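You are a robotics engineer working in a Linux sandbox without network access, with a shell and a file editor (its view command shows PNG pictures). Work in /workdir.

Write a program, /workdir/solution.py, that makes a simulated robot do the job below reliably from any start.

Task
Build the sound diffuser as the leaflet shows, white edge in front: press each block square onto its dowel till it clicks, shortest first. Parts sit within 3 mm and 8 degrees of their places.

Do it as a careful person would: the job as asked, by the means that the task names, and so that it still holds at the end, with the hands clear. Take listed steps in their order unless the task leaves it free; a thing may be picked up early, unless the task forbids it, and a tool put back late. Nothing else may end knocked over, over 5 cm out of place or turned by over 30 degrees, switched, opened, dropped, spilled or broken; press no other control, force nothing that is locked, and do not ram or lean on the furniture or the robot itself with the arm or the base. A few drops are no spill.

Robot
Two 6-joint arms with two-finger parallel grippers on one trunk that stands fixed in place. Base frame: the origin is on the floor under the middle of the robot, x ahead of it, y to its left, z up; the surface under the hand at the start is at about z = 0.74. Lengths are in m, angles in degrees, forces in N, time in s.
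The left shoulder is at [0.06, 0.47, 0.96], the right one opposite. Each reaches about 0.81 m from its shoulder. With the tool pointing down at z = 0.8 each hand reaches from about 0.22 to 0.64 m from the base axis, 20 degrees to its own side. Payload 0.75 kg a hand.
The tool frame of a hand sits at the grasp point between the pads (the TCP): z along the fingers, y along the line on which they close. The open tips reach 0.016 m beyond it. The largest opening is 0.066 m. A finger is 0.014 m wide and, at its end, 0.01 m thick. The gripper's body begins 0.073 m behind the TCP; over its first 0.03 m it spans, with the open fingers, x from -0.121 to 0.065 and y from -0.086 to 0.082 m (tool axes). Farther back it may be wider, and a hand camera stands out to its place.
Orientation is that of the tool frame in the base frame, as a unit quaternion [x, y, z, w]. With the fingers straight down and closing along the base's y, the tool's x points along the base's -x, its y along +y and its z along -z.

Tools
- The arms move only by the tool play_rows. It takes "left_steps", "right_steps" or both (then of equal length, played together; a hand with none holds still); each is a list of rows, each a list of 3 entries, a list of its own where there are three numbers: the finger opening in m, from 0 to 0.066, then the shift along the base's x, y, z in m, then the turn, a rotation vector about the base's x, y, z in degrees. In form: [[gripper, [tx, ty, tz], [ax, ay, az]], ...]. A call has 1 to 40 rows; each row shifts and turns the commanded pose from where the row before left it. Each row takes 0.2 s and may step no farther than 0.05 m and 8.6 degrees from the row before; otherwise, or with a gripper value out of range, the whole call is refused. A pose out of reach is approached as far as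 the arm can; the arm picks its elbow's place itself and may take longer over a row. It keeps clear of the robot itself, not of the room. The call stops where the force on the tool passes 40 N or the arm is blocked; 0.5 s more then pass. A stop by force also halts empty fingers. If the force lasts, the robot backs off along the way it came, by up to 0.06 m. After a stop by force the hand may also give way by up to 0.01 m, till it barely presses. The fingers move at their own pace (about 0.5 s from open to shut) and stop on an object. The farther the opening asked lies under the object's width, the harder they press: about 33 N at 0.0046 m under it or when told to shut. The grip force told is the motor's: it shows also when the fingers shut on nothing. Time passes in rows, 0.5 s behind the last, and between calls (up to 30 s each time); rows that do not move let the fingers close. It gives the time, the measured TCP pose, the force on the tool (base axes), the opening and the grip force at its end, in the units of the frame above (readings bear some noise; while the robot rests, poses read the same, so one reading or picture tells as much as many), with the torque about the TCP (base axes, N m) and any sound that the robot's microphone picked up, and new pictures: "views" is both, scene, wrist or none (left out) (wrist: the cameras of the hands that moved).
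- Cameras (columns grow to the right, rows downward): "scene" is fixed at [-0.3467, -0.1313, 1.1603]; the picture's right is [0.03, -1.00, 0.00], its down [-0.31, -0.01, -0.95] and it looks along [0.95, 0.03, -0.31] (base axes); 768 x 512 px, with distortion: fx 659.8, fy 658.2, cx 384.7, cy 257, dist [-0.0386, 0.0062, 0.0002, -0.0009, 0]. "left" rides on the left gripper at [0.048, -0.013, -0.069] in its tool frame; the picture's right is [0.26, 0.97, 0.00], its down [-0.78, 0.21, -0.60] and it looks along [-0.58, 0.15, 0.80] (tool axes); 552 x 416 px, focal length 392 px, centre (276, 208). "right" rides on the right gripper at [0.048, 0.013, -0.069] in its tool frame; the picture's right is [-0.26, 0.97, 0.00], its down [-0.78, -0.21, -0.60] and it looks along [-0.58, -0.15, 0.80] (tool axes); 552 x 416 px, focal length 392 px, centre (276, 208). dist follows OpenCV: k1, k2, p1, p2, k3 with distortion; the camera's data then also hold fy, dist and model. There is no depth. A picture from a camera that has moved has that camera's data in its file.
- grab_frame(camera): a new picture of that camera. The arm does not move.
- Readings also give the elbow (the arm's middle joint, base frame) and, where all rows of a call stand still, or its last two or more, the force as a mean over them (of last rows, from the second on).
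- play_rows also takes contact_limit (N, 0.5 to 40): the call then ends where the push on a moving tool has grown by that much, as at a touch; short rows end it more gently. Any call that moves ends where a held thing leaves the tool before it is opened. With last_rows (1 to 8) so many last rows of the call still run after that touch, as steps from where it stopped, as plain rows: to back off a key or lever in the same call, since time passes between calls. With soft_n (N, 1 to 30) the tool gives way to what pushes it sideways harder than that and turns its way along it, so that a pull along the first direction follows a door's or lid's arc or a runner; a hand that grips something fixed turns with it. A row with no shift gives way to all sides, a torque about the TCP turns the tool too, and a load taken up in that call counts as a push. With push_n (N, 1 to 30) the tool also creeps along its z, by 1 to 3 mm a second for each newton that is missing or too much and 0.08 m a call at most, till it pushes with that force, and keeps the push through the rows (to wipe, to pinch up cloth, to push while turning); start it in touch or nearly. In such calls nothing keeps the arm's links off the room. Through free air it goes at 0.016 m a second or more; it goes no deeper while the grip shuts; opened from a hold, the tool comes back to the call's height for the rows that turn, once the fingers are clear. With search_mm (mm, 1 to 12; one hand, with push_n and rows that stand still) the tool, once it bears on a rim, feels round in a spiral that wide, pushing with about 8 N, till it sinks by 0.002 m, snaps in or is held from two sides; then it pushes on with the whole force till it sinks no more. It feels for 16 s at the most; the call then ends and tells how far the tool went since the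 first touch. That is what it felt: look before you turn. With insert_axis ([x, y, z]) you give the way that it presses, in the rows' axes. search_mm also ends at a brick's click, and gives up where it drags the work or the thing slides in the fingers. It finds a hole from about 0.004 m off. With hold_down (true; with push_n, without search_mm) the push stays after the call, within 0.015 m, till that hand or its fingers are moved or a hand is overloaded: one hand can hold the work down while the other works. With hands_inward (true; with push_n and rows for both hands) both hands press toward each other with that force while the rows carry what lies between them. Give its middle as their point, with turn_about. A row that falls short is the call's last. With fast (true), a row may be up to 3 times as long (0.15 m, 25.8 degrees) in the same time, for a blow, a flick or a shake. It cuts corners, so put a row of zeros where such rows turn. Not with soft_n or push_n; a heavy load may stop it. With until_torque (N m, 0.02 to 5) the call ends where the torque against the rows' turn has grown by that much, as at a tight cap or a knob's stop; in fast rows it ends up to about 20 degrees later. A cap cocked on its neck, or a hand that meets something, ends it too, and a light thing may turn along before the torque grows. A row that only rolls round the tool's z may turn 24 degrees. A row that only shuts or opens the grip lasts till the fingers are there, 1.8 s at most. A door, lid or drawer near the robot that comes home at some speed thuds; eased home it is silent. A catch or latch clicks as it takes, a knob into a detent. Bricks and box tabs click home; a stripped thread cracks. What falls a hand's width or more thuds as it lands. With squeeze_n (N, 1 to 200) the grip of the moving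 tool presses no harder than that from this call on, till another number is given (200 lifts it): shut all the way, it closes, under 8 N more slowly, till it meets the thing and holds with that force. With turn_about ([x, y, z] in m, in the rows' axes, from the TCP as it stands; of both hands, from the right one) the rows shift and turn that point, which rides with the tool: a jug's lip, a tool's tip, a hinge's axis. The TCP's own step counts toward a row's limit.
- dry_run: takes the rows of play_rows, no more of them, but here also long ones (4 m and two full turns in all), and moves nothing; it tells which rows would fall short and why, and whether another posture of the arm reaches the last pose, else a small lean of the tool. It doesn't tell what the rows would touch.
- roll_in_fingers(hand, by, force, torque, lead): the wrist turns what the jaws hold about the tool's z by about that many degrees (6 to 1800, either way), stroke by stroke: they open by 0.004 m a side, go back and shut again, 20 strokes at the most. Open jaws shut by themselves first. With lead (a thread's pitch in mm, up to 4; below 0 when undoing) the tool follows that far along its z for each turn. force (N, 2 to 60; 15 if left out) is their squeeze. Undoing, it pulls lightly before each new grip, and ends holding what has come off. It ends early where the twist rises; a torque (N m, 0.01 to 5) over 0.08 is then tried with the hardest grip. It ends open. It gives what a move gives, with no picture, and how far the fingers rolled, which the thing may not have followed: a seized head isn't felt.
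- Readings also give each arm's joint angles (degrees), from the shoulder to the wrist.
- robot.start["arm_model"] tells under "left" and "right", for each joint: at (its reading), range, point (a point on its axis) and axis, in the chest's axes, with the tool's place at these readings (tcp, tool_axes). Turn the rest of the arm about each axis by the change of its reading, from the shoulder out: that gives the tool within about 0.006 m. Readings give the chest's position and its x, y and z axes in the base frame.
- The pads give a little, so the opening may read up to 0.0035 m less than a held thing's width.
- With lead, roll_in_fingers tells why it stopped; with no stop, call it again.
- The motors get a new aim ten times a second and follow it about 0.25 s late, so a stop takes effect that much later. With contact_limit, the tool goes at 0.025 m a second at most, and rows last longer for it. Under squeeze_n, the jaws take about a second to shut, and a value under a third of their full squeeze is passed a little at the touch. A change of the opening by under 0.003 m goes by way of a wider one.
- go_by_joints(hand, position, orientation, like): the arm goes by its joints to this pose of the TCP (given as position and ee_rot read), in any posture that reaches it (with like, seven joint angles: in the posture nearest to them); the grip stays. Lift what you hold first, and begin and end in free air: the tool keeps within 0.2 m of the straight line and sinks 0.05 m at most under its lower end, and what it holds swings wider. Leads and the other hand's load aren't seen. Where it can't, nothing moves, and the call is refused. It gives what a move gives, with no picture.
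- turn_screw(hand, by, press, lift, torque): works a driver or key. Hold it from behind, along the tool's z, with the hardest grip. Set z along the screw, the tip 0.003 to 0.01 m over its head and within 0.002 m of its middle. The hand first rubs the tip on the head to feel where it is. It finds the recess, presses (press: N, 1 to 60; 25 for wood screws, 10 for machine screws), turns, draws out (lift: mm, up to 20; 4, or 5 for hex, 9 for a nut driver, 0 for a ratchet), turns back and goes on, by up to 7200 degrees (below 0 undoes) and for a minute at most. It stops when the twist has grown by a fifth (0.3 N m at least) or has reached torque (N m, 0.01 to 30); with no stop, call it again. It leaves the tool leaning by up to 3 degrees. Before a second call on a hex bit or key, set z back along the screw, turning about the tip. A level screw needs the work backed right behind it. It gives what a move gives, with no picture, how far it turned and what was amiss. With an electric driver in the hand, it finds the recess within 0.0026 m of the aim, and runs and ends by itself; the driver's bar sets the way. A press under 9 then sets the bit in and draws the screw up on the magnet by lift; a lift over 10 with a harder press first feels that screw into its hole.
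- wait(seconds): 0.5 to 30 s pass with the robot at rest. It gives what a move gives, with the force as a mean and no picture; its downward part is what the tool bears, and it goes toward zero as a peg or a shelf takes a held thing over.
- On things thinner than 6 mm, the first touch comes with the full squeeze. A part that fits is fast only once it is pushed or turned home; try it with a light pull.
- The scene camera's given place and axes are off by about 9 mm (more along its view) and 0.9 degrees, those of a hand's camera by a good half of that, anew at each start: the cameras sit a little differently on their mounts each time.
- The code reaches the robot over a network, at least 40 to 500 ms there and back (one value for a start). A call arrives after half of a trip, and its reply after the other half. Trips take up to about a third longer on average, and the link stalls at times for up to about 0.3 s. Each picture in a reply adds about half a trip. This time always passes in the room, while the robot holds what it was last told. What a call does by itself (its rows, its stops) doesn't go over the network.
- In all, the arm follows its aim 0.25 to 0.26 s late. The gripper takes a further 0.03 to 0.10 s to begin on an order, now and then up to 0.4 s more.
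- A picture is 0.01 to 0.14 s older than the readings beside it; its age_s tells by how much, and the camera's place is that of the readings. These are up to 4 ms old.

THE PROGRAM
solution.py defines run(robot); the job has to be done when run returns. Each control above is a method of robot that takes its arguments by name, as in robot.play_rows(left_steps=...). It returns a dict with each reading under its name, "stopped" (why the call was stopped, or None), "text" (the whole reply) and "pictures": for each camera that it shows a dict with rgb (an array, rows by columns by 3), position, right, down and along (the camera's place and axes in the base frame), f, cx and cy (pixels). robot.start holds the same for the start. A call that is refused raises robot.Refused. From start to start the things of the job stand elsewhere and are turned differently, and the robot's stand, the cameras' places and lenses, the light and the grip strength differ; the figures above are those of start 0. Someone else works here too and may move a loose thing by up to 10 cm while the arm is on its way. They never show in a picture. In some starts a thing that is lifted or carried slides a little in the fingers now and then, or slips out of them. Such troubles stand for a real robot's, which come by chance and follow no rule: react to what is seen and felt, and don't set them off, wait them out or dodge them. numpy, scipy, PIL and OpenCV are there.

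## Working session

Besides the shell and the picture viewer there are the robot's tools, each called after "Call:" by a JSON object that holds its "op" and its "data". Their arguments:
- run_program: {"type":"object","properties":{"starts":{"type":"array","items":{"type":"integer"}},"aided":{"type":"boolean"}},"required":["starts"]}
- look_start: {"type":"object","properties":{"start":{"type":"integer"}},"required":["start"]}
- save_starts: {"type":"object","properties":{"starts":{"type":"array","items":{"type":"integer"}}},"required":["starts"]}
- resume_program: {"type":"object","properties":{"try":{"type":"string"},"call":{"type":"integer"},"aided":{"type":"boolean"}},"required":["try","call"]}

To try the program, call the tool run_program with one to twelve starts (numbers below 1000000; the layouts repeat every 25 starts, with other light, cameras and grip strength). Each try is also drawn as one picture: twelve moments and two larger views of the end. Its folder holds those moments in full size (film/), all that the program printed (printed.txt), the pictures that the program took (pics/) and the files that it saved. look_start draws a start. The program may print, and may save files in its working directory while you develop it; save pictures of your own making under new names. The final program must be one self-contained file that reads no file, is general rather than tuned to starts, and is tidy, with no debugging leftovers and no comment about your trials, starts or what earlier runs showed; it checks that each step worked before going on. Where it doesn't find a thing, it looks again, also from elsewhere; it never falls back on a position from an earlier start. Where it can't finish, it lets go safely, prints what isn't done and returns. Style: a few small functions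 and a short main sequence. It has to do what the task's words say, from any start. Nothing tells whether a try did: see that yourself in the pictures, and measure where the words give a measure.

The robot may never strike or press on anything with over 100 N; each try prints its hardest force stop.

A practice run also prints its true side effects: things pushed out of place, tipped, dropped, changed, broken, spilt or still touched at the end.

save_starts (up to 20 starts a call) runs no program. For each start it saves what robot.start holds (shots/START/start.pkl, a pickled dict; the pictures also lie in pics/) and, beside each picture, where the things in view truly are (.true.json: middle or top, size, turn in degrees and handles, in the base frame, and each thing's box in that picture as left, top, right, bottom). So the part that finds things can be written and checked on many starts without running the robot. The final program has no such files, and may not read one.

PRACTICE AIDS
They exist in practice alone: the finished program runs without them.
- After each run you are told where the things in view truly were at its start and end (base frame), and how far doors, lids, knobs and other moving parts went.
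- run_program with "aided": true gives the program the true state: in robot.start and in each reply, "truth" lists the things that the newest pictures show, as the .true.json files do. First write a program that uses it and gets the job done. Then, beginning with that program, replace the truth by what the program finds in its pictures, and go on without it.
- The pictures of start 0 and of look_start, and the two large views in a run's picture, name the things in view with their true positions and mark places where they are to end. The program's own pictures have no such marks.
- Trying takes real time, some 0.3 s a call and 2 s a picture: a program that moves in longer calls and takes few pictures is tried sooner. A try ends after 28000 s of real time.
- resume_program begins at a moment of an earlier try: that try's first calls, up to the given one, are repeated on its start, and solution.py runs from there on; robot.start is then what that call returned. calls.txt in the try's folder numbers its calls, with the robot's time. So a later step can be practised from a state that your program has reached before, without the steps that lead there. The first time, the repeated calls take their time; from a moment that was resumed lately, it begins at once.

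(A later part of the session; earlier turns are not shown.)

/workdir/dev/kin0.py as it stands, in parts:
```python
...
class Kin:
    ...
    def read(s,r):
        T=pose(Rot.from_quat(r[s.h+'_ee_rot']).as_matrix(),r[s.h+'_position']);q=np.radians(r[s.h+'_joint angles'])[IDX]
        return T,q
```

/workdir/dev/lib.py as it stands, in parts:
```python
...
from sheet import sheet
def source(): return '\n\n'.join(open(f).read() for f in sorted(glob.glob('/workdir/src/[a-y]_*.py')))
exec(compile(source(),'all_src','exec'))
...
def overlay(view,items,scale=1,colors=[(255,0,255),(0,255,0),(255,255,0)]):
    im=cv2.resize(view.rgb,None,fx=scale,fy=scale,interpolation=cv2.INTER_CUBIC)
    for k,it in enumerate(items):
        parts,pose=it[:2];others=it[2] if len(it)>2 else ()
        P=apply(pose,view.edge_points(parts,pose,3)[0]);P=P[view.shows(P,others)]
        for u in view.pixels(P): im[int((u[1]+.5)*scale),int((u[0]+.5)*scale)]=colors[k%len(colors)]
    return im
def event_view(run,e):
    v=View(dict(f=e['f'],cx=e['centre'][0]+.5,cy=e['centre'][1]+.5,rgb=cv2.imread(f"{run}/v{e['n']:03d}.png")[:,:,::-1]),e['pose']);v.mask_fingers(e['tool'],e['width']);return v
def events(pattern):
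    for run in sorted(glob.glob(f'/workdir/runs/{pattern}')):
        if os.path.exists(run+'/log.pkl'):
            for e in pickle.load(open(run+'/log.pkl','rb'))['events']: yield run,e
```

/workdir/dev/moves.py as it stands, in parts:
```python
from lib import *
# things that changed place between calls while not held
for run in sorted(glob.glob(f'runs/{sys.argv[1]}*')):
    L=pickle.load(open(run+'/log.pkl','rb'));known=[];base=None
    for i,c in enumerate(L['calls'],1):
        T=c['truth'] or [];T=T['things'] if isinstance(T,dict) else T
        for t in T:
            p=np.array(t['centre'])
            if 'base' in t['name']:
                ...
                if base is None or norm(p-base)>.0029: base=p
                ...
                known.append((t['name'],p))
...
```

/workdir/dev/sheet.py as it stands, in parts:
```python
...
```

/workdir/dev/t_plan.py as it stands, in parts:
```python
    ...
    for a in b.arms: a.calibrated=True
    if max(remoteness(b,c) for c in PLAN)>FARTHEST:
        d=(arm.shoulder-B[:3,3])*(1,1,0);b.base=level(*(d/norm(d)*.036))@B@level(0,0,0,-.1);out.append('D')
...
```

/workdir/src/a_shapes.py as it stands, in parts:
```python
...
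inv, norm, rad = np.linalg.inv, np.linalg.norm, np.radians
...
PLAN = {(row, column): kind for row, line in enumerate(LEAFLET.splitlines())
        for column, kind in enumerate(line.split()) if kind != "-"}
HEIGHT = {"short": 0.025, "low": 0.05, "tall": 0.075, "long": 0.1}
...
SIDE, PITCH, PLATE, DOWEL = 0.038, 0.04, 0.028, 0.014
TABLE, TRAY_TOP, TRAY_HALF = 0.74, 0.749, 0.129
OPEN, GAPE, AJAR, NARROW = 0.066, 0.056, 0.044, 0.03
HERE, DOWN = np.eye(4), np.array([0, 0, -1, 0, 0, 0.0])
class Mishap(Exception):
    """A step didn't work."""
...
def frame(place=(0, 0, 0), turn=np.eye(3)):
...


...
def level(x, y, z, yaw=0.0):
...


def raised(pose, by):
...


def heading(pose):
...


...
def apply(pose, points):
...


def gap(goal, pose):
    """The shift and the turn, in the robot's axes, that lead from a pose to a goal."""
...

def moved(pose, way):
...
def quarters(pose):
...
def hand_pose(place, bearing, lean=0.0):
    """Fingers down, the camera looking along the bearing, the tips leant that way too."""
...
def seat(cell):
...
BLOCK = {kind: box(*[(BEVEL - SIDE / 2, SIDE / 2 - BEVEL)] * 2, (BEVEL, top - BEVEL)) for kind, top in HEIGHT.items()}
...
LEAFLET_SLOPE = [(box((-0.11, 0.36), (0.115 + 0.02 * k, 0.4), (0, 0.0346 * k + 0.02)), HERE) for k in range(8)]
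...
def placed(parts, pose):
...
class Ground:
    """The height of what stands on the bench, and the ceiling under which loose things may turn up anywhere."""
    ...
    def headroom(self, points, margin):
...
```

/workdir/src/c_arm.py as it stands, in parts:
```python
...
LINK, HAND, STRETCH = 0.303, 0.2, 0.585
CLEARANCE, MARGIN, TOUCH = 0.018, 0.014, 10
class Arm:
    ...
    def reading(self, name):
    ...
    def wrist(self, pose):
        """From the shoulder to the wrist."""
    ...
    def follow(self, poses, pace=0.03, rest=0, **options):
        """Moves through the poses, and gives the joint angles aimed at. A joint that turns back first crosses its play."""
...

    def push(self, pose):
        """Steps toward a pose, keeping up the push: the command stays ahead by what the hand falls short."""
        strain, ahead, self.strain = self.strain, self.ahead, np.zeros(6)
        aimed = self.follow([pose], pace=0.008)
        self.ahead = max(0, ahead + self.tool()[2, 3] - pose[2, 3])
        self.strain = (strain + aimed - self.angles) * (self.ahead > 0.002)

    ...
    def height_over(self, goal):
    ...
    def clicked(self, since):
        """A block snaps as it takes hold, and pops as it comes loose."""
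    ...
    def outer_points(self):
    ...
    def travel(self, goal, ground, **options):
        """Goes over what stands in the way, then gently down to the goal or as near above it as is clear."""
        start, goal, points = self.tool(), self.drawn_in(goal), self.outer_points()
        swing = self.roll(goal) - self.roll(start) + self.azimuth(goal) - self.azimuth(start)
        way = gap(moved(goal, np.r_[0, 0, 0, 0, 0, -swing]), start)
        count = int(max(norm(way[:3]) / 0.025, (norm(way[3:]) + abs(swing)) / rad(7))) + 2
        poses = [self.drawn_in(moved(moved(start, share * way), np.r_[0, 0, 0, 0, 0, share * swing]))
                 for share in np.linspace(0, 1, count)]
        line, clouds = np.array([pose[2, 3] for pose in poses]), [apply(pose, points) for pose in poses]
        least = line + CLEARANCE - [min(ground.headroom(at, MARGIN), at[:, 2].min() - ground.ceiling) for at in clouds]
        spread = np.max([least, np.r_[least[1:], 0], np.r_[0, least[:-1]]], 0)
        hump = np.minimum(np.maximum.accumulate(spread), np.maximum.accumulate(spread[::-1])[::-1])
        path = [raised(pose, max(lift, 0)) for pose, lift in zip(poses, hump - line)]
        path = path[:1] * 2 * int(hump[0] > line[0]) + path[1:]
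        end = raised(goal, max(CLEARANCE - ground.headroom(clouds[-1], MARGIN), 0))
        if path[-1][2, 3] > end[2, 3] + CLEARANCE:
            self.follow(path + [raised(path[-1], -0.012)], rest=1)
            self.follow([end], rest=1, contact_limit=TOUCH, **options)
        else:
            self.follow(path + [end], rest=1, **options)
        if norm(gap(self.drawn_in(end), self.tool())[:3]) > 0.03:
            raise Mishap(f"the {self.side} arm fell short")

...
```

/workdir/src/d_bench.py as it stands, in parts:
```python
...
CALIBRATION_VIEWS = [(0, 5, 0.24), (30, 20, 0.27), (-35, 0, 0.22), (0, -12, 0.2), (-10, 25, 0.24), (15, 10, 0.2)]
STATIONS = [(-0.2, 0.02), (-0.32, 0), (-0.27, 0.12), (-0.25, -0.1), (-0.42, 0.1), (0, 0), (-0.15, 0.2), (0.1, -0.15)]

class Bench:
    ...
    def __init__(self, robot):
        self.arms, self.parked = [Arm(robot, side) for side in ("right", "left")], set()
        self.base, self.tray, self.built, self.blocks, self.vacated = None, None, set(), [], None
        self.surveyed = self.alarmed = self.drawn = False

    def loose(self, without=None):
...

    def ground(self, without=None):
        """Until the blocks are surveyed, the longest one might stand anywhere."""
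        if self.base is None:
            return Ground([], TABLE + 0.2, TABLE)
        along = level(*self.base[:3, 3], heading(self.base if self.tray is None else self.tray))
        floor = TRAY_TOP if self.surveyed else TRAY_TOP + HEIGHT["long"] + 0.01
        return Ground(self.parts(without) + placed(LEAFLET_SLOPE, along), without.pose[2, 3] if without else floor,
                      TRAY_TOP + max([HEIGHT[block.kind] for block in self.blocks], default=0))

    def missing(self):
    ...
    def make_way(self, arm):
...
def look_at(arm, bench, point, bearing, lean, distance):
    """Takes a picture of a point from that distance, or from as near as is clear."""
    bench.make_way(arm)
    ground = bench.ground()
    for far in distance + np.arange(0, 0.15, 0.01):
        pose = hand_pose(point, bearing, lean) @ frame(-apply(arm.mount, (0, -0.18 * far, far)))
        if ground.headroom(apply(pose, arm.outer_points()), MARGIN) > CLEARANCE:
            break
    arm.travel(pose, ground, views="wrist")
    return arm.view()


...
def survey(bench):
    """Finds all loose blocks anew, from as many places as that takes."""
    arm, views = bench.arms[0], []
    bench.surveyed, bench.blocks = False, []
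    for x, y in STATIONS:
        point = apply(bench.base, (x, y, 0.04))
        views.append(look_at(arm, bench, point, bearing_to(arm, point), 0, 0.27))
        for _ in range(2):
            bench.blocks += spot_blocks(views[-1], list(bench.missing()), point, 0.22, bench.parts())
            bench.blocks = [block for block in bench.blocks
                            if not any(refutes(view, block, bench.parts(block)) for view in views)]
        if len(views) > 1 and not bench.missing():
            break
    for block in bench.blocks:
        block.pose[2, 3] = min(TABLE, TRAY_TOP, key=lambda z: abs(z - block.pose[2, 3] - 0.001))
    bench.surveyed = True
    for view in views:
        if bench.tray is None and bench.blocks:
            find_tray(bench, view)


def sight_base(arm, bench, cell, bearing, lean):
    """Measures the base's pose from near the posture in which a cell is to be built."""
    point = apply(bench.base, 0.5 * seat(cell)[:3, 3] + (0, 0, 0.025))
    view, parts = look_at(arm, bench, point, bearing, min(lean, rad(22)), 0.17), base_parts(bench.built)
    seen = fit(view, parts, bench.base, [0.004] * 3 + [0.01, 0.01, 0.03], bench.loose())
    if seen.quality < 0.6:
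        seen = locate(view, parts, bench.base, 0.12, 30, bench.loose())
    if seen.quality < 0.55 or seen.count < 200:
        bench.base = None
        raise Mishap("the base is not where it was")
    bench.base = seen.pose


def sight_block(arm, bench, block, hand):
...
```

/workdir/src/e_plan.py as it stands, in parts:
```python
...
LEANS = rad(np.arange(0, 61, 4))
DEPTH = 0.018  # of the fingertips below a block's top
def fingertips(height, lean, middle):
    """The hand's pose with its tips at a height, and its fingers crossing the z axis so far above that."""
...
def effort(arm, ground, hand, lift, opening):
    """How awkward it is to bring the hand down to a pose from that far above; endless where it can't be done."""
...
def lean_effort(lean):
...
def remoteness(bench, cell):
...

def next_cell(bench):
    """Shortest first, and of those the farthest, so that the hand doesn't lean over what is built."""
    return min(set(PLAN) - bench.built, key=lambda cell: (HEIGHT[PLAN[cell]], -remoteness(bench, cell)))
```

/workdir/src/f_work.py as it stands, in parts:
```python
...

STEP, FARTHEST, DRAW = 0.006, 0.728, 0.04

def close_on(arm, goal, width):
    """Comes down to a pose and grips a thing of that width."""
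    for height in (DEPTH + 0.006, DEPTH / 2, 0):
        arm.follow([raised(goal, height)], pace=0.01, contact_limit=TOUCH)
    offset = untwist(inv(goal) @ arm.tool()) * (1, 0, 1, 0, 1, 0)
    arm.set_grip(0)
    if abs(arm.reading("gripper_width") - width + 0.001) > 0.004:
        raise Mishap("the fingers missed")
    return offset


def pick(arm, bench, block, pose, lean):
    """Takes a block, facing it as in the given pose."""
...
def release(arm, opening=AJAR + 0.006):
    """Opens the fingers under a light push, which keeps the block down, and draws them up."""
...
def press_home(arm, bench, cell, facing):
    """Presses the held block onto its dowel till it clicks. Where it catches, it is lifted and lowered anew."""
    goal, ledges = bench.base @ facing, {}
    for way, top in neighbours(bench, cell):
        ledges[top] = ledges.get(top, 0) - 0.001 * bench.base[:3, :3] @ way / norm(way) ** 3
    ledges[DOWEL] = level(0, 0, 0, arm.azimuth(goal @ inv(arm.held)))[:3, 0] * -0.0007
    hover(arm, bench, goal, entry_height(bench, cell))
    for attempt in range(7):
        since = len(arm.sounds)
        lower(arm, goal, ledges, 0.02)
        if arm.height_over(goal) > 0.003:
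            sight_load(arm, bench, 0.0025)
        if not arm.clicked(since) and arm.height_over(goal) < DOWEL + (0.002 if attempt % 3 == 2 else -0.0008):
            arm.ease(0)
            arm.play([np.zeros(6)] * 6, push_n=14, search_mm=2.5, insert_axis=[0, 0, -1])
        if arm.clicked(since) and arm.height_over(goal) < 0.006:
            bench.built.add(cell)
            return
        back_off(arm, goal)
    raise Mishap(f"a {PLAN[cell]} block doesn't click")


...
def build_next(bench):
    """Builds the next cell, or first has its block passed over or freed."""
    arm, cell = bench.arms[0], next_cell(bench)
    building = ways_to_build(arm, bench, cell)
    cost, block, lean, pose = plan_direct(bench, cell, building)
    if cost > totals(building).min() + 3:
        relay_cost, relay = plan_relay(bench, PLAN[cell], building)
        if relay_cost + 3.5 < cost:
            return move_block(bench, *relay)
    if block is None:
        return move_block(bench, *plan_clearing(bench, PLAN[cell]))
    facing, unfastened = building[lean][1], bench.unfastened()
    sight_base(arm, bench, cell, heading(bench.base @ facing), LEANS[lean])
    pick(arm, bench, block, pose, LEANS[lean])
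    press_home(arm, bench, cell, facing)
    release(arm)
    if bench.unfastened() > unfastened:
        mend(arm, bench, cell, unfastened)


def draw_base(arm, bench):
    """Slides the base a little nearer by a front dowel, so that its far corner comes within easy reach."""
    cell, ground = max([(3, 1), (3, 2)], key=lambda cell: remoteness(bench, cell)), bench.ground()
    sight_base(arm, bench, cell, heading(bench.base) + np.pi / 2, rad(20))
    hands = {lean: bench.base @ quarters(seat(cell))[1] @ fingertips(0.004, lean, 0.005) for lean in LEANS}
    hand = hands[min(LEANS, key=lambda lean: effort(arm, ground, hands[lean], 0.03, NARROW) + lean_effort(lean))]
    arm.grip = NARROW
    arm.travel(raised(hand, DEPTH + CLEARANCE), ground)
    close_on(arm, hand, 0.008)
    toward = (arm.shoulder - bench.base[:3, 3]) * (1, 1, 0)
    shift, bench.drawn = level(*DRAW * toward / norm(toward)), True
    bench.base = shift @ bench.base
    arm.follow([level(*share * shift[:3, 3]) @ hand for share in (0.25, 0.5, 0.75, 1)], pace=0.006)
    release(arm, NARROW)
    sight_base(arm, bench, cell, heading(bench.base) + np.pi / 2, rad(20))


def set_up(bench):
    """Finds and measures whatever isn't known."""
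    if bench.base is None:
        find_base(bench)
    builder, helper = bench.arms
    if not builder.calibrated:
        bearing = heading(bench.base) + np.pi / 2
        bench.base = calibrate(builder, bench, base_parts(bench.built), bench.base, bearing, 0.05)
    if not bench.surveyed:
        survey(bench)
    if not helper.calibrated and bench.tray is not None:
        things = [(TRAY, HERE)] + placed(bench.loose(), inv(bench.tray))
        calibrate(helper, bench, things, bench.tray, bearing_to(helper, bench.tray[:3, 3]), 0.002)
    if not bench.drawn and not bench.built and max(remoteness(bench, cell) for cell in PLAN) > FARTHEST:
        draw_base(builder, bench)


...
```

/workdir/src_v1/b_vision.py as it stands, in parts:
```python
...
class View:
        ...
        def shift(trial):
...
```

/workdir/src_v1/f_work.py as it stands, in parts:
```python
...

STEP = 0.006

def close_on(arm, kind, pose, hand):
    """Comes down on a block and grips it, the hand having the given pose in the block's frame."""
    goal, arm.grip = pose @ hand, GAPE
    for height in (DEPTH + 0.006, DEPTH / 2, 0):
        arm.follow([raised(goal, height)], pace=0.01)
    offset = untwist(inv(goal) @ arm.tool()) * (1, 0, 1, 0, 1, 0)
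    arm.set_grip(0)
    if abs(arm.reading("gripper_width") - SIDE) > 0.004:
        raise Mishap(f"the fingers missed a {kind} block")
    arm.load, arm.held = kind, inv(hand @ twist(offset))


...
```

View /workdir/v/a.jpg

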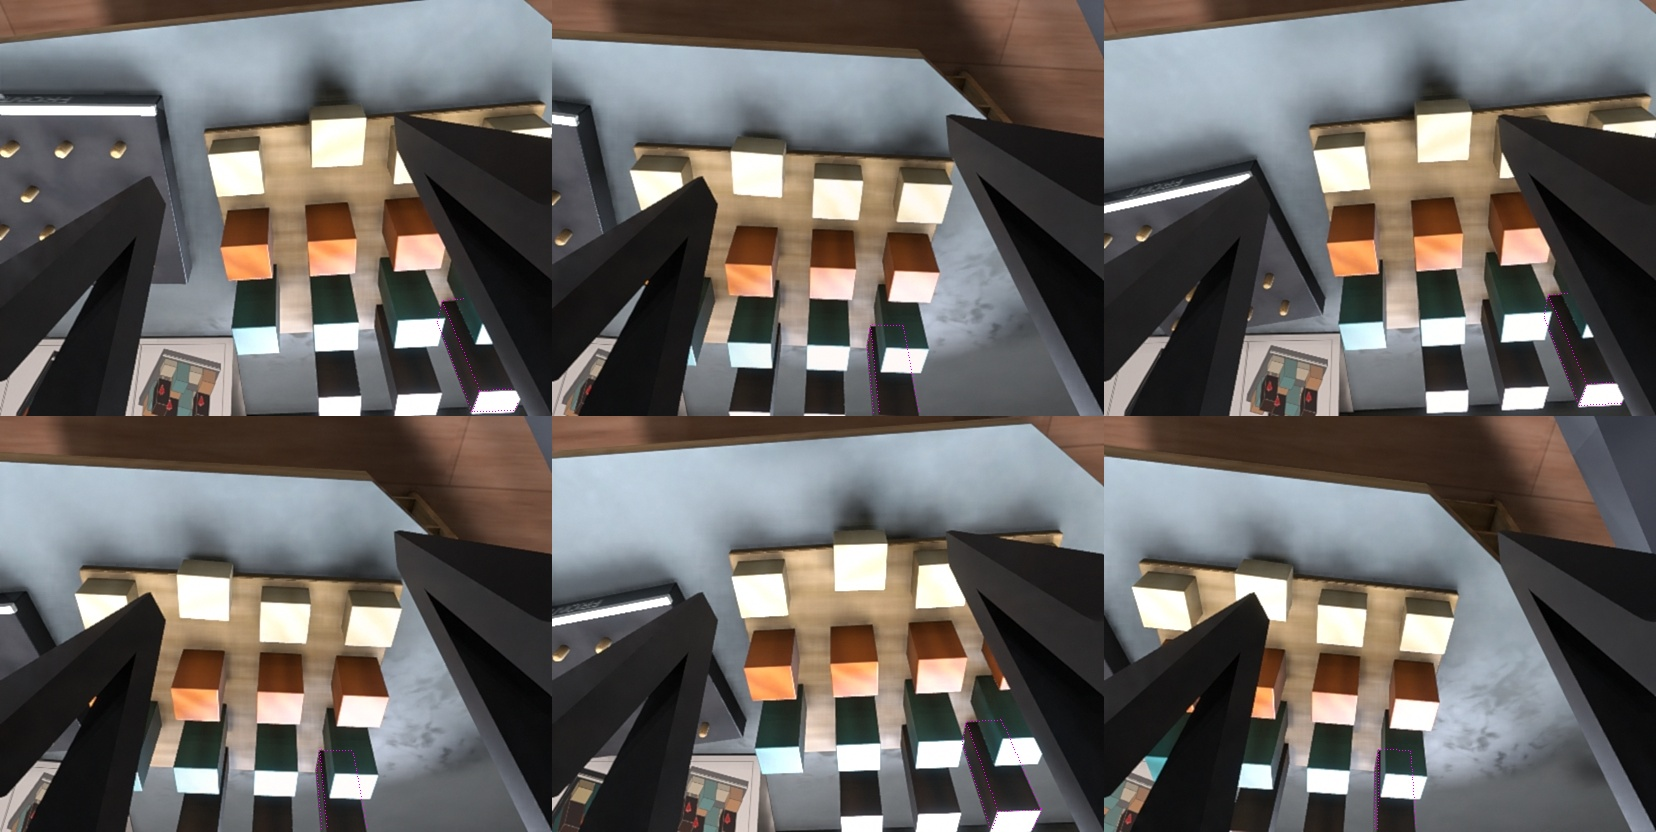

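```bash
cd /workdir && python - <<'E'
import sys; sys.path.insert(0,'dev')
from lib import *
F={}
for run in sorted(glob.glob('runs/01[67]_*')):
    C=pickle.load(open(run+'/log.pkl','rb'))['calls']
    for i,c in enumerate(C):
        if c['stack'] and c['stack'][-1] in('sight_base','sight_block','calibrate','survey','pick','close_on','put_down') and not c['text']: F.setdefault((c['side'],c['stack'][-1]),[]).append(c['force'][2])
for k,v in F.items(): print(k,len(v),np.percentile(v,[0,50,95,99,100]))
E
python - <<'E'
def sub(path, old, new):
    path='/workdir/src/'+path;s=open(path).read(); assert s.count(old)==1,(path,old,s.count(old)); open(path,'w').write(s.replace(old,new))
C='c_arm.py';D='d_bench.py';W='f_work.py';P='e_plan.py'
sub(C,'''        end = raised(goal, max(CLEARANCE - ground.headroom(clouds[-1], MARGIN), 0))
        if path[-1][2, 3] > end[2, 3] + CLEARANCE:
            self.follow(path + [raised(path[-1], -0.012)], rest=1)
            self.follow([end], rest=1, contact_limit=TOUCH, **options)
        else:
            self.follow(path + [end], rest=1, **options)
''','''        end = raised(goal, max(CLEARANCE - ground.headroom(clouds[-1], MARGIN), 0))
        drop = path[-1][2, 3] - end[2, 3]
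        for height in np.linspace(drop, 0, max(int(drop / CLEARANCE), 0) + 2)[1:]:
            self.follow(path + [raised(end, height)], rest=int(height == 0), **options if height == 0 else {})
            self.expect_free()
            path = []
''')
sub(C,'''    def push(self, pose):''','''    def expect_free(self):
        if self.reading("ft_force")[2] > TOUCH:
            raise Mishap(f"the {self.side} hand has come down on something")

    def push(self, pose):''')
sub(W,'''        arm.follow([raised(goal, height)], pace=0.01, contact_limit=TOUCH)
''','''        arm.follow([raised(goal, height)], pace=0.01)
        arm.expect_free()
''')
sub(D,'''    """Takes a picture of a point from that distance, or from as near as is clear."""
    bench.make_way(arm)
    ground = bench.ground()
    for far in distance + np.arange(0, 0.15, 0.01):
        pose = hand_pose(point, bearing, lean) @ frame(-apply(arm.mount, (0, -0.18 * far, far)))
        if ground.headroom(apply(pose, arm.outer_points()), MARGIN) > CLEARANCE:
            break
''','''    """Takes a picture of a point, from farther off where that isn't clear, and leaning more where it's far away."""
    bench.make_way(arm)
    ground = bench.ground()
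    for tilt in lean + rad(np.arange(0, 21, 4)):
        for far in distance + np.arange(0, 0.15, 0.01):
            pose = hand_pose(point, bearing, tilt) @ frame(-apply(arm.mount, (0, -0.18 * far, far)))
            if ground.headroom(apply(pose, arm.outer_points()), MARGIN) > CLEARANCE:
                break
        if norm(arm.wrist(pose)) < STRETCH + 0.03:
            break
''')
sub(D,"STATIONS = [(-0.2, 0.02), (-0.32, 0), (-0.27, 0.12), (-0.25, -0.1), (-0.42, 0.1), (0, 0), (-0.15, 0.2), (0.1, -0.15)]",
      "STATIONS = [(0.06, 0), (-0.06, 0), (0, 0.1), (0, -0.12), (-0.16, 0.08), (0.26, -0.05), (0.12, 0.18), (0.35, -0.18)]")
sub(D,'''        point = apply(bench.base, (x, y, 0.04))
''','''        point = apply(bench.base @ level(-0.26, 0.02, 0) if bench.tray is None else bench.tray, (x, y, 0.04))
''')
sub(D,'''    """Measures the base's pose from near the posture in which a cell is to be built."""''','''    """Measures the base's pose from near the posture in which a cell is to be built. Tells whether it has moved."""''')
sub(D,'''    bench.base = seen.pose

''','''    shift, bench.base = gap(seen.pose, bench.base), seen.pose
    return norm(shift[:3]) > 0.012 or norm(shift[3:]) > rad(5)

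''')
sub(W,'''    sight_base(arm, bench, cell, heading(bench.base @ facing), LEANS[lean])
    pick(''','''    if sight_base(arm, bench, cell, heading(bench.base @ facing), LEANS[lean]):
        return
    pick(''')
sub(W,"    for attempt in range(7):\n","    for attempt in range(6):\n")
sub(W,'''        if not arm.clicked(since) and arm.height_over(goal) < DOWEL + (''','''        if not arm.clicked(since) and arm.height_over(goal) < -0.012:
            break
        if not arm.clicked(since) and arm.height_over(goal) < DOWEL + (''')
s=open('/workdir/src/'+W).read();i=s.index('def draw_base');j=s.index('def set_up')
s=s[:i]+'''def draw_base(arm, bench, excess):
    """Slides the base nearer by a free dowel, so that its far corner comes within reach."""
    ground, bearing = bench.ground(), heading(bench.base) + np.pi / 2
    if sight_base(arm, bench, (3, 2), bearing, rad(20)):
        return
    plans = [(np.inf, None)]
    for cell, lean in product({(3, 2), (3, 1), (2, 2)} - bench.built, LEANS):
        hand = quarters(seat(cell))[1] @ fingertips(0.004, lean, 0.005)
        cost = effort(arm, ground, bench.base @ hand, 0.03, NARROW) + lean_effort(lean) + 3 * (cell != (3, 2))
        plans.append((cost, hand))
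    cost, hand = min(plans, key=lambda plan: plan[0])
    if cost < np.inf:
        arm.grip, hand = NARROW, bench.base @ hand
        arm.travel(raised(hand, DEPTH + CLEARANCE), ground)
        close_on(arm, hand, 0.008)
        way = -bench.along()[:3, 1] * max(min(excess, 0.04), excess - 0.035)
        bench.base = level(*way) @ bench.base
        arm.follow([level(*share * way) @ hand for share in np.linspace(0.2, 1, 5)], pace=0.006)
        release(arm, NARROW)
        sight_base(arm, bench, (3, 2), bearing, rad(20))
    bench.allowance = max(bench.allowance, overreach(bench) + 0.015)


'''+s[j:]
open('/workdir/src/'+W,'w').write(s)
sub(W,'''    if not bench.drawn and not bench.built and max(remoteness(bench, cell) for cell in PLAN) > FARTHEST:
        draw_base(builder, bench)
''','')
sub(W,'''    arm, cell = bench.arms[0], next_cell(bench)
''','''    arm, cell = bench.arms[0], next_cell(bench)
    if overreach(bench) > bench.allowance:
        return draw_base(arm, bench, overreach(bench))
''')
sub(W,'''    """Builds the next cell, or first has its block passed over or freed."""''','''    """Builds the next cell, or does what has to come first: draws the base near, passes a block over or frees it."""''')
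sub(W,"STEP, FARTHEST, DRAW = 0.006, 0.728, 0.04","STEP = 0.006")
sub(P,'''def next_cell''','''def overreach(bench):
    """How far the base's open cells lie beyond the builder's easy reach."""
    return max(remoteness(bench, cell) for cell in set(PLAN) - bench.built) - 0.7


def next_cell''')
sub(D,"        self.surveyed = self.alarmed = self.drawn = False\n","        self.surveyed, self.alarmed, self.allowance = False, False, 0.028\n")
sub(D,'''        along = level(*self.base[:3, 3], heading(self.base if self.tray is None else self.tray))
''','')
sub(D,'''        return Ground(self.parts(without) + placed(LEAFLET_SLOPE, along), without.pose[2, 3] if without else floor,
                      TRAY_TOP + max([HEIGHT[block.kind] for block in self.blocks], default=0))
''','''        ceiling = TRAY_TOP + max([HEIGHT[block.kind] for block in self.blocks], default=0)
        parts = self.parts(without) + placed(LEAFLET_SLOPE, self.along())
        return Ground(parts, without.pose[2, 3] if without else floor, ceiling)
''')
sub(D,'''    def ground(self, without=None):''','''    def along(self):
        """The bench's axes, at the base."""
        return level(*self.base[:3, 3], heading(self.base if self.tray is None else self.tray))

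    def ground(self, without=None):''')
E
sed -i 's/if max(remoteness(b,c) for c in PLAN)>FARTHEST/if overreach(b)>b.allowance/' dev/t_plan.py; python dev/build.py; grep -n "LEAFLET_SLOPE" src/*.py; sed -n '/def travel/,/fell short/p' src/c_arm.py
```

```text
('left', 'calibrate') 98 [-2.6  -0.25  2.43  2.71  3.1 ]
('right', 'calibrate') 98 [-3.1  -0.9   1.97  2.91  3.3 ]
('right', 'survey') 206 [-3.9 -2.1  1.5  2.1  2.3]
('right', 'sight_base') 229 [-3.4  0.9  2.6  2.9  3.3]
('right', 'sight_block') 259 [-3.4   1.    2.62  3.04  3.7 ]
('right', 'pick') 188 [-2.8   1.3   2.6   2.91  3.1 ]
('right', 'close_on') 555 [-2.1   2.    4.13  6.49  8.1 ]
('left', 'sight_block') 45 [-3.6   0.5   2.38  2.82  3.  ]
('left', 'pick') 29 [-2.4  -0.1   2.08  2.2   2.2 ]
('left', 'close_on') 113 [ 0.5   2.3   5.18  7.2  36.8 ]
('left', 'put_down') 27 [-3.5  -0.5   1.22  1.92  2.1 ]
('left', 'sight_base') 33 [-3.5   0.8   2.68  2.87  2.9 ]
('left', 'survey') 9 [-4.4  -3.1  -1.72 -1.62 -1.6 ]
('right', 'put_down') 16 [-0.3   1.65  2.12  2.19  2.2 ]
1290 lines
src/a_shapes.py:163:LEAFLET_SLOPE = [(box((-0.11, 0.36), (0.115 + 0.02 * k, 0.4), (0, 0.0346 * k + 0.02)), HERE) for k in range(8)]
src/d_bench.py:31:        parts = self.parts(without) + placed(LEAFLET_SLOPE, self.along())
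    def travel(self, goal, ground, **options):
        """Goes over what stands in the way, then gently down to the goal or as near above it as is clear."""
        start, goal, points = self.tool(), self.drawn_in(goal), self.outer_points()
        swing = self.roll(goal) - self.roll(start) + self.azimuth(goal) - self.azimuth(start)
        way = gap(moved(goal, np.r_[0, 0, 0, 0, 0, -swing]), start)
        count = int(max(norm(way[:3]) / 0.025, (norm(way[3:]) + abs(swing)) / rad(7))) + 2
        poses = [self.drawn_in(moved(moved(start, share * way), np.r_[0, 0, 0, 0, 0, share * swing]))
                 for share in np.linspace(0, 1, count)]
        line, clouds = np.array([pose[2, 3] for pose in poses]), [apply(pose, points) for pose in poses]
        least = line + CLEARANCE - [min(ground.headroom(at, MARGIN), at[:, 2].min() - ground.ceiling) for at in clouds]
        spread = np.max([least, np.r_[least[1:], 0], np.r_[0, least[:-1]]], 0)
        hump = np.minimum(np.maximum.accumulate(spread), np.maximum.accumulate(spread[::-1])[::-1])
        path = [raised(pose, max(lift, 0)) for pose, lift in zip(poses, hump - line)]
        path = path[:1] * 2 * int(hump[0] > line[0]) + path[1:]
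        end = raised(goal, max(CLEARANCE - ground.headroom(clouds[-1], MARGIN), 0))
        drop = path[-1][2, 3] - end[2, 3]
        for height in np.linspace(drop, 0, max(int(drop / CLEARANCE), 0) + 2)[1:]:
            self.follow(path + [raised(end, height)], rest=int(height == 0), **options if height == 0 else {})
            self.expect_free()
            path = []
        if norm(gap(self.drawn_in(end), self.tool())[:3]) > 0.03:
            raise Mishap(f"the {self.side} arm fell short")
```

Call:
{"op": "run_program", "data": {"starts": [8,21,2,17,24], "aided": true}}

```text
start 8: the program ran to its end; ended at 1103 s after 554 calls; force stops 0; side effects: none; picture: runs/018_start8/film.png
truly, at the start (base frame, m): diffuser base middle [0.634, -0.081, 0.761], turned -33.0 degrees; low block middle [0.375, 0.17, 0.774], turned -44.0 degrees; short block middle [0.327, 0.121, 0.761], turned -44.0 degrees; tall block middle [0.423, 0.22, 0.786], turned -44.0 degrees; short block middle [0.376, 0.073, 0.761], turned -44.0 degrees; long block middle [0.472, 0.269, 0.799], turned -44.0 degrees; low block middle [0.424, 0.122, 0.774], turned -44.0 degrees; long block middle [0.521, 0.221, 0.799], turned -44.0 degrees; short block middle [0.425, 0.024, 0.761], turned -44.0 degrees; tall block middle [0.473, 0.171, 0.786], turned -44.0 degrees; long block middle [0.57, 0.172, 0.799], turned -44.0 degrees; tall block middle [0.522, 0.123, 0.786], turned -44.0 degrees; tall block middle [0.571, 0.075, 0.786], turned -44.0 degrees; low block middle [0.474, 0.074, 0.774], turned -44.0 degrees; short block middle [0.475, -0.024, 0.761], turned -44.0 degrees; low block middle [0.523, 0.025, 0.774], turned -44.0 degrees
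truly, at the end (base frame, m): diffuser base middle [0.608, -0.104, 0.761], turned -42.0 degrees; low block middle [0.693, -0.099, 0.793], turned -42.0 degrees; short block middle [0.663, -0.072, 0.781], turned -43.0 degrees; tall block middle [0.607, -0.075, 0.806], turned -133.0 degrees; short block middle [0.553, -0.135, 0.781], turned -131.0 degrees; long block middle [0.472, 0.269, 0.799], turned -44.0 degrees; low block middle [0.633, -0.046, 0.793], turned -42.0 degrees; long block middle [0.521, 0.22, 0.799], turned -44.0 degrees; short block middle [0.613, -0.188, 0.781], turned -40.0 degrees; tall block middle [0.424, -0.068, 0.759], turned 42.0 degrees; long block middle [0.57, 0.172, 0.799], turned -44.0 degrees; tall block middle [0.666, -0.129, 0.806], turned -132.0 degrees; tall block middle [0.603, -0.019, 0.806], turned -42.0 degrees; low block middle [0.524, -0.108, 0.793], turned -42.0 degrees; short block middle [0.577, -0.049, 0.781], turned -41.0 degrees; low block middle [0.61, -0.132, 0.793], turned -42.0 degrees
Trouble: the block is not in the fingers
Trouble: no tall block can be brought to its dowel
Trouble: no tall block can be brought to its dowel
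Trouble: no tall block can be brought to its dowel
Trouble: no tall block can be brought to its dowel
Trouble: no tall block can be brought to its dowel
11 of 15 blocks are built, 0 loose, checked False.

start 21: the program ran to its end; ended at 1478 s after 819 calls; force stops 0; side effects: none; picture: runs/018_start21/film.png
truly, at the start (base frame, m): diffuser base middle [0.593, -0.046, 0.761], turned -50.0 degrees; low block middle [0.373, 0.236, 0.774], turned -45.0 degrees; short block middle [0.324, 0.187, 0.761], turned -45.0 degrees; tall block middle [0.421, 0.285, 0.786], turned -45.0 degrees; short block middle [0.373, 0.139, 0.761], turned -45.0 degrees; long block middle [0.47, 0.334, 0.799], turned -45.0 degrees; low block middle [0.421, 0.187, 0.774], turned -45.0 degrees; long block middle [0.519, 0.285, 0.799], turned -45.0 degrees; short block middle [0.402, 0.081, 0.761], turned 43.0 degrees; tall block middle [0.47, 0.236, 0.786], turned -45.0 degrees; long block middle [0.568, 0.236, 0.799], turned -45.0 degrees; tall block middle [0.519, 0.187, 0.786], turned -45.0 degrees; tall block middle [0.568, 0.139, 0.786], turned -45.0 degrees; low block middle [0.47, 0.139, 0.774], turned -45.0 degrees; short block middle [0.47, 0.041, 0.761], turned -45.0 degrees; low block middle [0.519, 0.09, 0.774], turned -45.0 degrees
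truly, at the end (base frame, m): diffuser base middle [0.57, -0.07, 0.761], turned -55.0 degrees; low block middle [0.653, -0.084, 0.793], turned -145.0 degrees; short block middle [0.555, -0.154, 0.781], turned 125.0 degrees; tall block middle [0.584, 0.014, 0.806], turned -145.0 degrees; short block middle [0.509, -0.088, 0.781], turned -54.0 degrees; long block middle [0.588, -0.13, 0.818], turned -55.0 degrees; low block middle [0.565, -0.098, 0.793], turned -145.0 degrees; long block middle [0.519, -0.032, 0.818], turned -55.0 degrees; short block middle [0.552, -0.009, 0.781], turned 35.0 degrees; tall block middle [0.575, -0.042, 0.806], turned -145.0 degrees; long block middle [0.598, -0.075, 0.818], turned -55.0 degrees; tall block middle [0.621, -0.107, 0.806], turned -145.0 degrees; tall block middle [0.532, -0.121, 0.806], turned -55.0 degrees; low block middle [0.486, -0.055, 0.793], turned -145.0 degrees; short block middle [0.63, -0.052, 0.781], turned -55.0 degrees; low block middle [0.607, -0.019, 0.793], turned -55.0 degrees
Trouble: no tall block can be brought to its dowel
Trouble: no tall block can be brought to its dowel
Trouble: no tall block can be brought to its dowel
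Trouble: no tall block can be brought to its dowel
Trouble: no tall block can be brought to its dowel
15 of 15 blocks are built, 0 loose, checked True.

start 2: the program ran to its end; ended at 1428 s after 461 calls; force stops 0; side effects: none; picture: runs/018_start2/film.png
truly, at the start (base frame, m): diffuser base middle [0.573, -0.13, 0.761], turned -53.0 degrees; low block middle [0.326, 0.128, 0.774], turned -45.0 degrees; short block middle [0.277, 0.08, 0.761], turned -45.0 degrees; tall block middle [0.375, 0.177, 0.786], turned -45.0 degrees; short block middle [0.326, 0.031, 0.761], turned -45.0 degrees; long block middle [0.425, 0.225, 0.799], turned -45.0 degrees; low block middle [0.375, 0.079, 0.774], turned -45.0 degrees; long block middle [0.473, 0.176, 0.799], turned -45.0 degrees; short block middle [0.374, -0.018, 0.761], turned -45.0 degrees; tall block middle [0.424, 0.128, 0.786], turned -45.0 degrees; long block middle [0.521, 0.127, 0.799], turned -45.0 degrees; tall block middle [0.472, 0.079, 0.786], turned -45.0 degrees; tall block middle [0.521, 0.03, 0.786], turned -45.0 degrees; low block middle [0.423, 0.03, 0.774], turned -45.0 degrees; short block middle [0.423, -0.067, 0.761], turned -45.0 degrees; low block middle [0.472, -0.019, 0.774], turned -45.0 degrees
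truly, at the end (base frame, m): diffuser base middle [0.574, -0.13, 0.761], turned -53.0 degrees; low block middle [0.61, -0.078, 0.793], turned -53.0 degrees; short block middle [0.514, -0.15, 0.781], turned -143.0 degrees; tall block middle [0.376, 0.177, 0.786], turned -45.0 degrees; short block middle [0.561, -0.214, 0.781], turned -53.0 degrees; long block middle [0.425, 0.226, 0.799], turned -45.0 degrees; low block middle [0.658, -0.143, 0.793], turned -54.0 degrees; long block middle [0.473, 0.176, 0.799], turned -45.0 degrees; short block middle [0.634, -0.111, 0.781], turned -54.0 degrees; tall block middle [0.424, 0.128, 0.786], turned -45.0 degrees; long block middle [0.522, 0.127, 0.799], turned -45.0 degrees; tall block middle [0.473, 0.079, 0.786], turned -45.0 degrees; tall block middle [0.521, 0.03, 0.786], turned -45.0 degrees; low block middle [0.569, -0.158, 0.793], turned -54.0 degrees; short block middle [0.554, -0.07, 0.781], turned -53.0 degrees; low block middle [0.479, 0.013, 0.774], turned -40.0 degrees
Trouble: no short block can be brought to its dowel
Trouble: a block seems to have been moved
Trouble: a block seems to have been moved
Trouble: a block seems to have been moved
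Trouble: the block is not in the fingers
Trouble: the block is not in the fingers
Trouble: a low block is not where it was
Trouble: a block seems to have been moved
Trouble: the right hand has come down on something
Trouble: the right hand has come down on something
Trouble: no low block can be brought to its dowel
Trouble: no low block can be brought to its dowel
Trouble: no low block can be brought to its dowel
Trouble: no low block can be brought to its dowel
Trouble: no low block can be brought to its dowel
Trouble: no low block can be brought to its dowel
7 of 15 blocks are built, 0 loose, checked False.

start 17: the program ran to its end; ended at 755 s after 298 calls; force stops 0; side effects: none; picture: runs/018_start17/film.png
truly, at the start (base frame, m): diffuser base middle [0.622, -0.188, 0.761], turned -56.0 degrees; low block middle [0.337, 0.059, 0.774], turned -45.0 degrees; short block middle [0.288, 0.011, 0.761], turned -45.0 degrees; tall block middle [0.386, 0.108, 0.786], turned -45.0 degrees; short block middle [0.337, -0.038, 0.761], turned -45.0 degrees; long block middle [0.435, 0.157, 0.799], turned -45.0 degrees; low block middle [0.386, 0.011, 0.774], turned -45.0 degrees; long block middle [0.484, 0.108, 0.799], turned -45.0 degrees; short block middle [0.386, -0.087, 0.761], turned -45.0 degrees; tall block middle [0.435, 0.059, 0.786], turned -45.0 degrees; long block middle [0.532, 0.059, 0.799], turned -45.0 degrees; tall block middle [0.484, 0.011, 0.786], turned -45.0 degrees; tall block middle [0.532, -0.038, 0.786], turned -45.0 degrees; low block middle [0.435, -0.038, 0.774], turned -45.0 degrees; short block middle [0.435, -0.136, 0.761], turned -45.0 degrees; low block middle [0.484, -0.087, 0.774], turned -45.0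 degrees
truly, at the end (base frame, m): diffuser base middle [0.622, -0.188, 0.761], turned -56.0 degrees; low block middle [0.338, 0.061, 0.774], turned -49.0 degrees; short block middle [0.683, -0.171, 0.781], turned 34.0 degrees; tall block middle [0.386, 0.109, 0.786], turned -45.0 degrees; short block middle [0.562, -0.205, 0.781], turned -146.0 degrees; long block middle [0.435, 0.157, 0.799], turned -45.0 degrees; low block middle [0.402, -0.191, 0.759], turned -52.0 degrees; long block middle [0.484, 0.108, 0.799], turned -45.0 degrees; short block middle [0.605, -0.127, 0.781], turned -56.0 degrees; tall block middle [0.435, 0.06, 0.786], turned -45.0 degrees; long block middle [0.533, 0.06, 0.799], turned -45.0 degrees; tall block middle [0.484, 0.011, 0.786], turned -45.0 degrees; tall block middle [0.533, -0.038, 0.786], turned -45.0 degrees; low block middle [0.52, -0.117, 0.769], turned -51.0 degrees; short block middle [0.606, -0.271, 0.781], turned -56.0 degrees; low block middle [0.312, -0.007, 0.774], turned -53.0 degrees
Trouble: a block seems to have been moved
Trouble: a block seems to have been moved
Trouble: the right hand has come down on something
Trouble: the right hand has come down on something
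Trouble: the right hand has come down on something
Trouble: no low block can be brought to its dowel
Trouble: no low block can be brought to its dowel
4 of 15 blocks are built, 0 loose, checked False.

start 24: the program ran to its end; ended at 1173 s after 717 calls; force stops 0; side effects: none; picture: runs/018_start24/film.png
truly, at the start (base frame, m): diffuser base middle [0.568, -0.082, 0.761], turned -39.0 degrees; low block middle [0.337, 0.201, 0.774], turned -45.0 degrees; short block middle [0.288, 0.152, 0.761], turned -45.0 degrees; tall block middle [0.386, 0.25, 0.786], turned -45.0 degrees; long block middle [0.435, 0.298, 0.799], turned -45.0 degrees; low block middle [0.386, 0.152, 0.774], turned -45.0 degrees; long block middle [0.484, 0.25, 0.799], turned -45.0 degrees; short block middle [0.386, 0.054, 0.761], turned -45.0 degrees; tall block middle [0.435, 0.201, 0.786], turned -45.0 degrees; long block middle [0.532, 0.201, 0.799], turned -45.0 degrees; tall block middle [0.484, 0.152, 0.786], turned -45.0 degrees; tall block middle [0.532, 0.103, 0.786], turned -45.0 degrees; low block middle [0.435, 0.103, 0.774], turned -45.0 degrees; short block middle [0.435, 0.006, 0.761], turned -45.0 degrees; low block middle [0.484, 0.054, 0.774], turned -45.0 degrees; block board middle [0.435, 0.152, 0.744], turned -45.0 degrees
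truly, at the end (base frame, m): diffuser base middle [0.568, -0.083, 0.761], turned -39.0 degrees; low block middle [0.484, -0.092, 0.793], turned -128.0 degrees; short block middle [0.515, -0.117, 0.781], turned -129.0 degrees; tall block middle [0.627, -0.105, 0.806], turned -129.0 degrees; short block middle [0.577, -0.167, 0.781], turned -39.0 degrees; long block middle [0.509, -0.061, 0.818], turned -39.0 degrees; low block middle [0.571, -0.111, 0.793], turned -39.0 degrees; long block middle [0.602, -0.136, 0.818], turned -39.0 degrees; short block middle [0.621, -0.049, 0.781], turned -39.0 degrees; tall block middle [0.546, -0.142, 0.806], turned -129.0 degrees; long block middle [0.596, -0.08, 0.818], turned -39.0 degrees; tall block middle [0.565, -0.055, 0.806], turned -129.0 degrees; tall block middle [0.559, 0.001, 0.806], turned -39.0 degrees; low block middle [0.59, -0.024, 0.793], turned -39.0 degrees; short block middle [0.534, -0.03, 0.781], turned -39.0 degrees; low block middle [0.652, -0.074, 0.793], turned -39.0 degrees
15 of 15 blocks are built, 0 loose, checked True.
```

```bash
cd /workdir; python dev/moves.py 018; grep -v "fit q\|picture" runs/018_start17/log.txt | awk -F'[][ ]' '$2>=120' | cut -c1-210 | grep -v " est " | head -70
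```

```text
runs/018_start17 262 low block [ 520. -117.  769.] yaw -51.0 tilt 16 let_go right
runs/018_start2 234 low block [321. 115. 774.] yaw -51.0 tilt 0 press_home right
runs/018_start2 295 low block [466. -24. 774.] yaw -42.0 tilt 0 press_home right
runs/018_start2 311 low block [465.   7. 774.] yaw -40.0 tilt 0 pick/sight_block right
runs/018_start2 349 low block [471.   8. 774.] yaw -39.0 tilt 0 let_go right
runs/018_start2 370 low block [475.  14. 774.] yaw -39.0 tilt 0 pick/close_on right
runs/018_start2 371 low block [479.  13. 774.] yaw -39.0 tilt 0 let_go right
runs/018_start21 31 base moved [-27. -26.   0.] draw_base
runs/018_start21 128 base moved [3. 2. 0.] press_home
runs/018_start21 366 low block [485.  43. 774.] yaw -137.0 tilt 0 pick/close_on right
runs/018_start8 29 base moved [-25. -24.   0.] draw_base
runs/018_start8 501 tall block [424. -68. 759.] yaw 42.0 tilt 90 press_home right
[121 t=279]   -> (626.7 -199.9 739.8 y-56.3 t0.4) true-est [-4.9 12.   0.2] yaw 0.3 tilt 0
[121 t=279]  pick right short (344.6 -46.6 749.0 y44.6 t0.0) lean 12
[121 t=279]    sight_block 
[122 t=285]      MISHAP a block seems to have been moved
[122 t=285]  let_go 
[124 t=289]  survey 
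[132 t=346]   -> missing {'low': 1} tray (457.2 -37.5 740.0 y-53.6 t0.0)
[132 t=346]  sight_base 
[134 t=356]   -> (626.9 -200.1 739.8 y-56.3 t0.3) true-est [-5.  12.1  0.2] yaw 0.3 tilt 0
[134 t=356]  pick right short (343.5 -45.5 749.0 y44.8 t0.0) lean 12
[134 t=356]    sight_block 
[138 t=364]     -> (344.5 -44.0 752.0 y44.3 t0.0) true-est [-7.5  6.  -3.5] yaw 0.7 tilt 0
[143 t=370]    close_on 
[147 t=375]  press_home (3, 1) short
[151 t=383]    sight_load 
[151 t=383]     -> held changed [ 0.2  0.3 -0.2] [ 0.1 -0.8 -0.1]
[151 t=383]    lower 
[158 t=390]      HEARD snap STOPPED None
[158 t=390]  release 
[161 t=394]  move_block 
[161 t=394]    pick right low (490.1 -97.3 749.0 y44.1 t0.0) lean 16
[161 t=394]      sight_block 
[165 t=405]       -> (490.6 -96.1 750.4 y44.6 t0.0) true-est [-6.6  9.1 -1.4] yaw 0.4 tilt 0
[168 t=410]      close_on 
[172 t=415]    put_down (317.4 -16.3 749.0 y36.4 t0.0)
[178 t=424]      sight_load 
[178 t=424]       -> held changed [-0.   0.2  1.1] [0.2 0.3 0.1]
[178 t=424]      lower 
[182 t=428]      release 
[185 t=431]  sight_base 
[188 t=439]   -> (627.6 -200.5 739.5 y-56.3 t0.3) true-est [-5.6 12.4  0.5] yaw 0.3 tilt 0
[188 t=439]  pick right low (318.9 -15.7 752.3 y36.3 t0.0) lean 36
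[188 t=439]    sight_block 
[189 t=444]      MISHAP a block seems to have been moved
[189 t=444]  let_go 
[191 t=448]  survey 
[199 t=496]   -> missing {'low': 2} tray (457.2 -37.5 740.0 y-53.6 t0.0)
[199 t=496]  move_block 
[199 t=496]    pick right low (442.7 -46.8 749.0 y44.9 t0.0) lean 16
[199 t=496]      sight_block 
[202 t=505]       -> (442.3 -46.3 751.4 y44.5 t0.0) true-est [-7.3  8.3 -2.4] yaw 0.5 tilt 0
[205 t=510]      close_on 
[209 t=514]    put_down (317.4 -16.3 749.0 y36.4 t0.0)
[214 t=522]      MISHAP the right hand has come down on something
[214 t=522]  let_go 
[215 t=524]    put_down (516.5 -118.1 749.0 y36.4 t0.0)
[221 t=532]      sight_load 
[221 t=532]       -> held changed [-5.  -0.3  1.5] [-0.4  5.7 -0. ]
[222 t=534]      lower 
[226 t=538]      release 
[231 t=545]  survey 
[239 t=592]   -> missing {'low': 3} tray (457.2 -37.5 740.0 y-53.6 t0.0)
[239 t=592]  move_block 
[239 t=592]    pick right low (394.2 2.1 749.0 y44.7 t0.0) lean 16
[239 t=592]      sight_block 
[243 t=606]       -> (394.5 3.8 752.3 y44.4 t0.0) true-est [-8.5  7.2 -3.3] yaw 0.6 tilt 0
[246 t=611]      close_on 
[250 t=616]    put_down (317.4 -16.3 749.0 y36.4 t0.0)
[255 t=622]      MISHAP the right hand has come down on something
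[255 t=622]  let_go 
[256 t=624]    put_down (516.5 -118.1 749.0 y36.4 t0.0)
[261 t=632]      MISHAP the right hand has come down on something
[261 t=632]  let_go 
[262 t=634]    put_down (436.0 -177.4 749.0 y36.4 t0.0)
[268 t=641]      sight_load 
[268 t=641]       -> held changed [-4.4 -0.2  1.3] [-0.3  5.3 -0.2]
[269 t=644]      lower 
[273 t=647]      release 
[277 t=653]  survey 
[285 t=695]   -> missing {'low': 4} tray (457.2 -37.5 740.0 y-53.6 t0.0)
```

```bash
cd /workdir && sed -n '/survey/,+14p' runs/018_start17/log.txt | head -30 | cut -c1-330; cat > dev/views.py <<'E'
from lib import *
# python dev/views.py run n n n ... : pictures with the model of that moment
ims=[]
for run,e in events(sys.argv[1]):
    if str(e['n']) in sys.argv[2:]:
        v=event_view(run,e);items=[([(BLOCK[k],HERE)],p) for k,p in e['blocks']]
        im=overlay(v,items,colors=[(255,0,255)]);cv2.putText(im,str(e['n']),(5,20),0,.7,(0,255,0),2);ims.append(im)
while len(ims)%3 and len(ims)>3: ims.append(ims[0]*0)
cv2.imwrite('/workdir/v/a.jpg',np.vstack([np.hstack(ims[i:i+3]) for i in range(0,len(ims),3)])[:,:,::-1])
E
python dev/views.py 018_start17 8 9 10 11 12 13
```

```text
[7 t=28]  survey 
[8 t=32]    picture 8 right
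[9 t=41]    picture 9 right
[10 t=49]    picture 10 right
[11 t=59]    picture 11 right
[12 t=66]    picture 12 right
[13 t=75]    picture 13 right
[14 t=82]    picture 14 right
[15 t=89]    picture 15 right
[15 t=89]    find_tray 
[15 t=89]       -> fit q 0.69 n 193 (457.2 -37.5 751.8 y-53.6 t10.0)
[15 t=89]   -> missing {'low': 1} tray (457.2 -37.5 740.0 y-53.6 t0.0)
        long(540 49 749) tall(539 -49 749) low(490 -98 749) tall(491 -0 749) long(444 148 749) long(494 99 749) tall(443 50 749) short(441 -144 749) short(345 -47 749) low(394 2 749) short(393 -95 749) short(296 2 749) low(442 -47 749) tall(395 100 749)
[15 t=89]  calibrate left
[17 t=101]    picture 16 left
[124 t=289]  survey 
[125 t=292]    picture 36 right
[126 t=300]    picture 37 right
[127 t=308]    picture 38 right
[128 t=316]    picture 39 right
[129 t=323]    picture 40 right
[130 t=331]    picture 41 right
[131 t=338]    picture 42 right
[132 t=346]    picture 43 right
[132 t=346]   -> missing {'low': 1} tray (457.2 -37.5 740.0 y-53.6 t0.0)
        low(490 -97 749) long(540 49 749) tall(538 -49 749) tall(490 0 749) long(444 149 749) tall(443 50 749) low(442 -47 749) low(394 2 749) long(493 100 749) short(344 -45 749) tall(394 103 749)
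[132 t=346]  sight_base 
[134 t=356]    picture 44 right
[134 t=356]     -> fit q 0.93 n 639 (626.9 -200.1 739.8 y-56.3 t0.3)
[134 t=356]   -> (626.9 -200.1 739.8 y-56.3 t0.3) true-est [-5.  12.1  0.2] yaw 0.3 tilt 0
```

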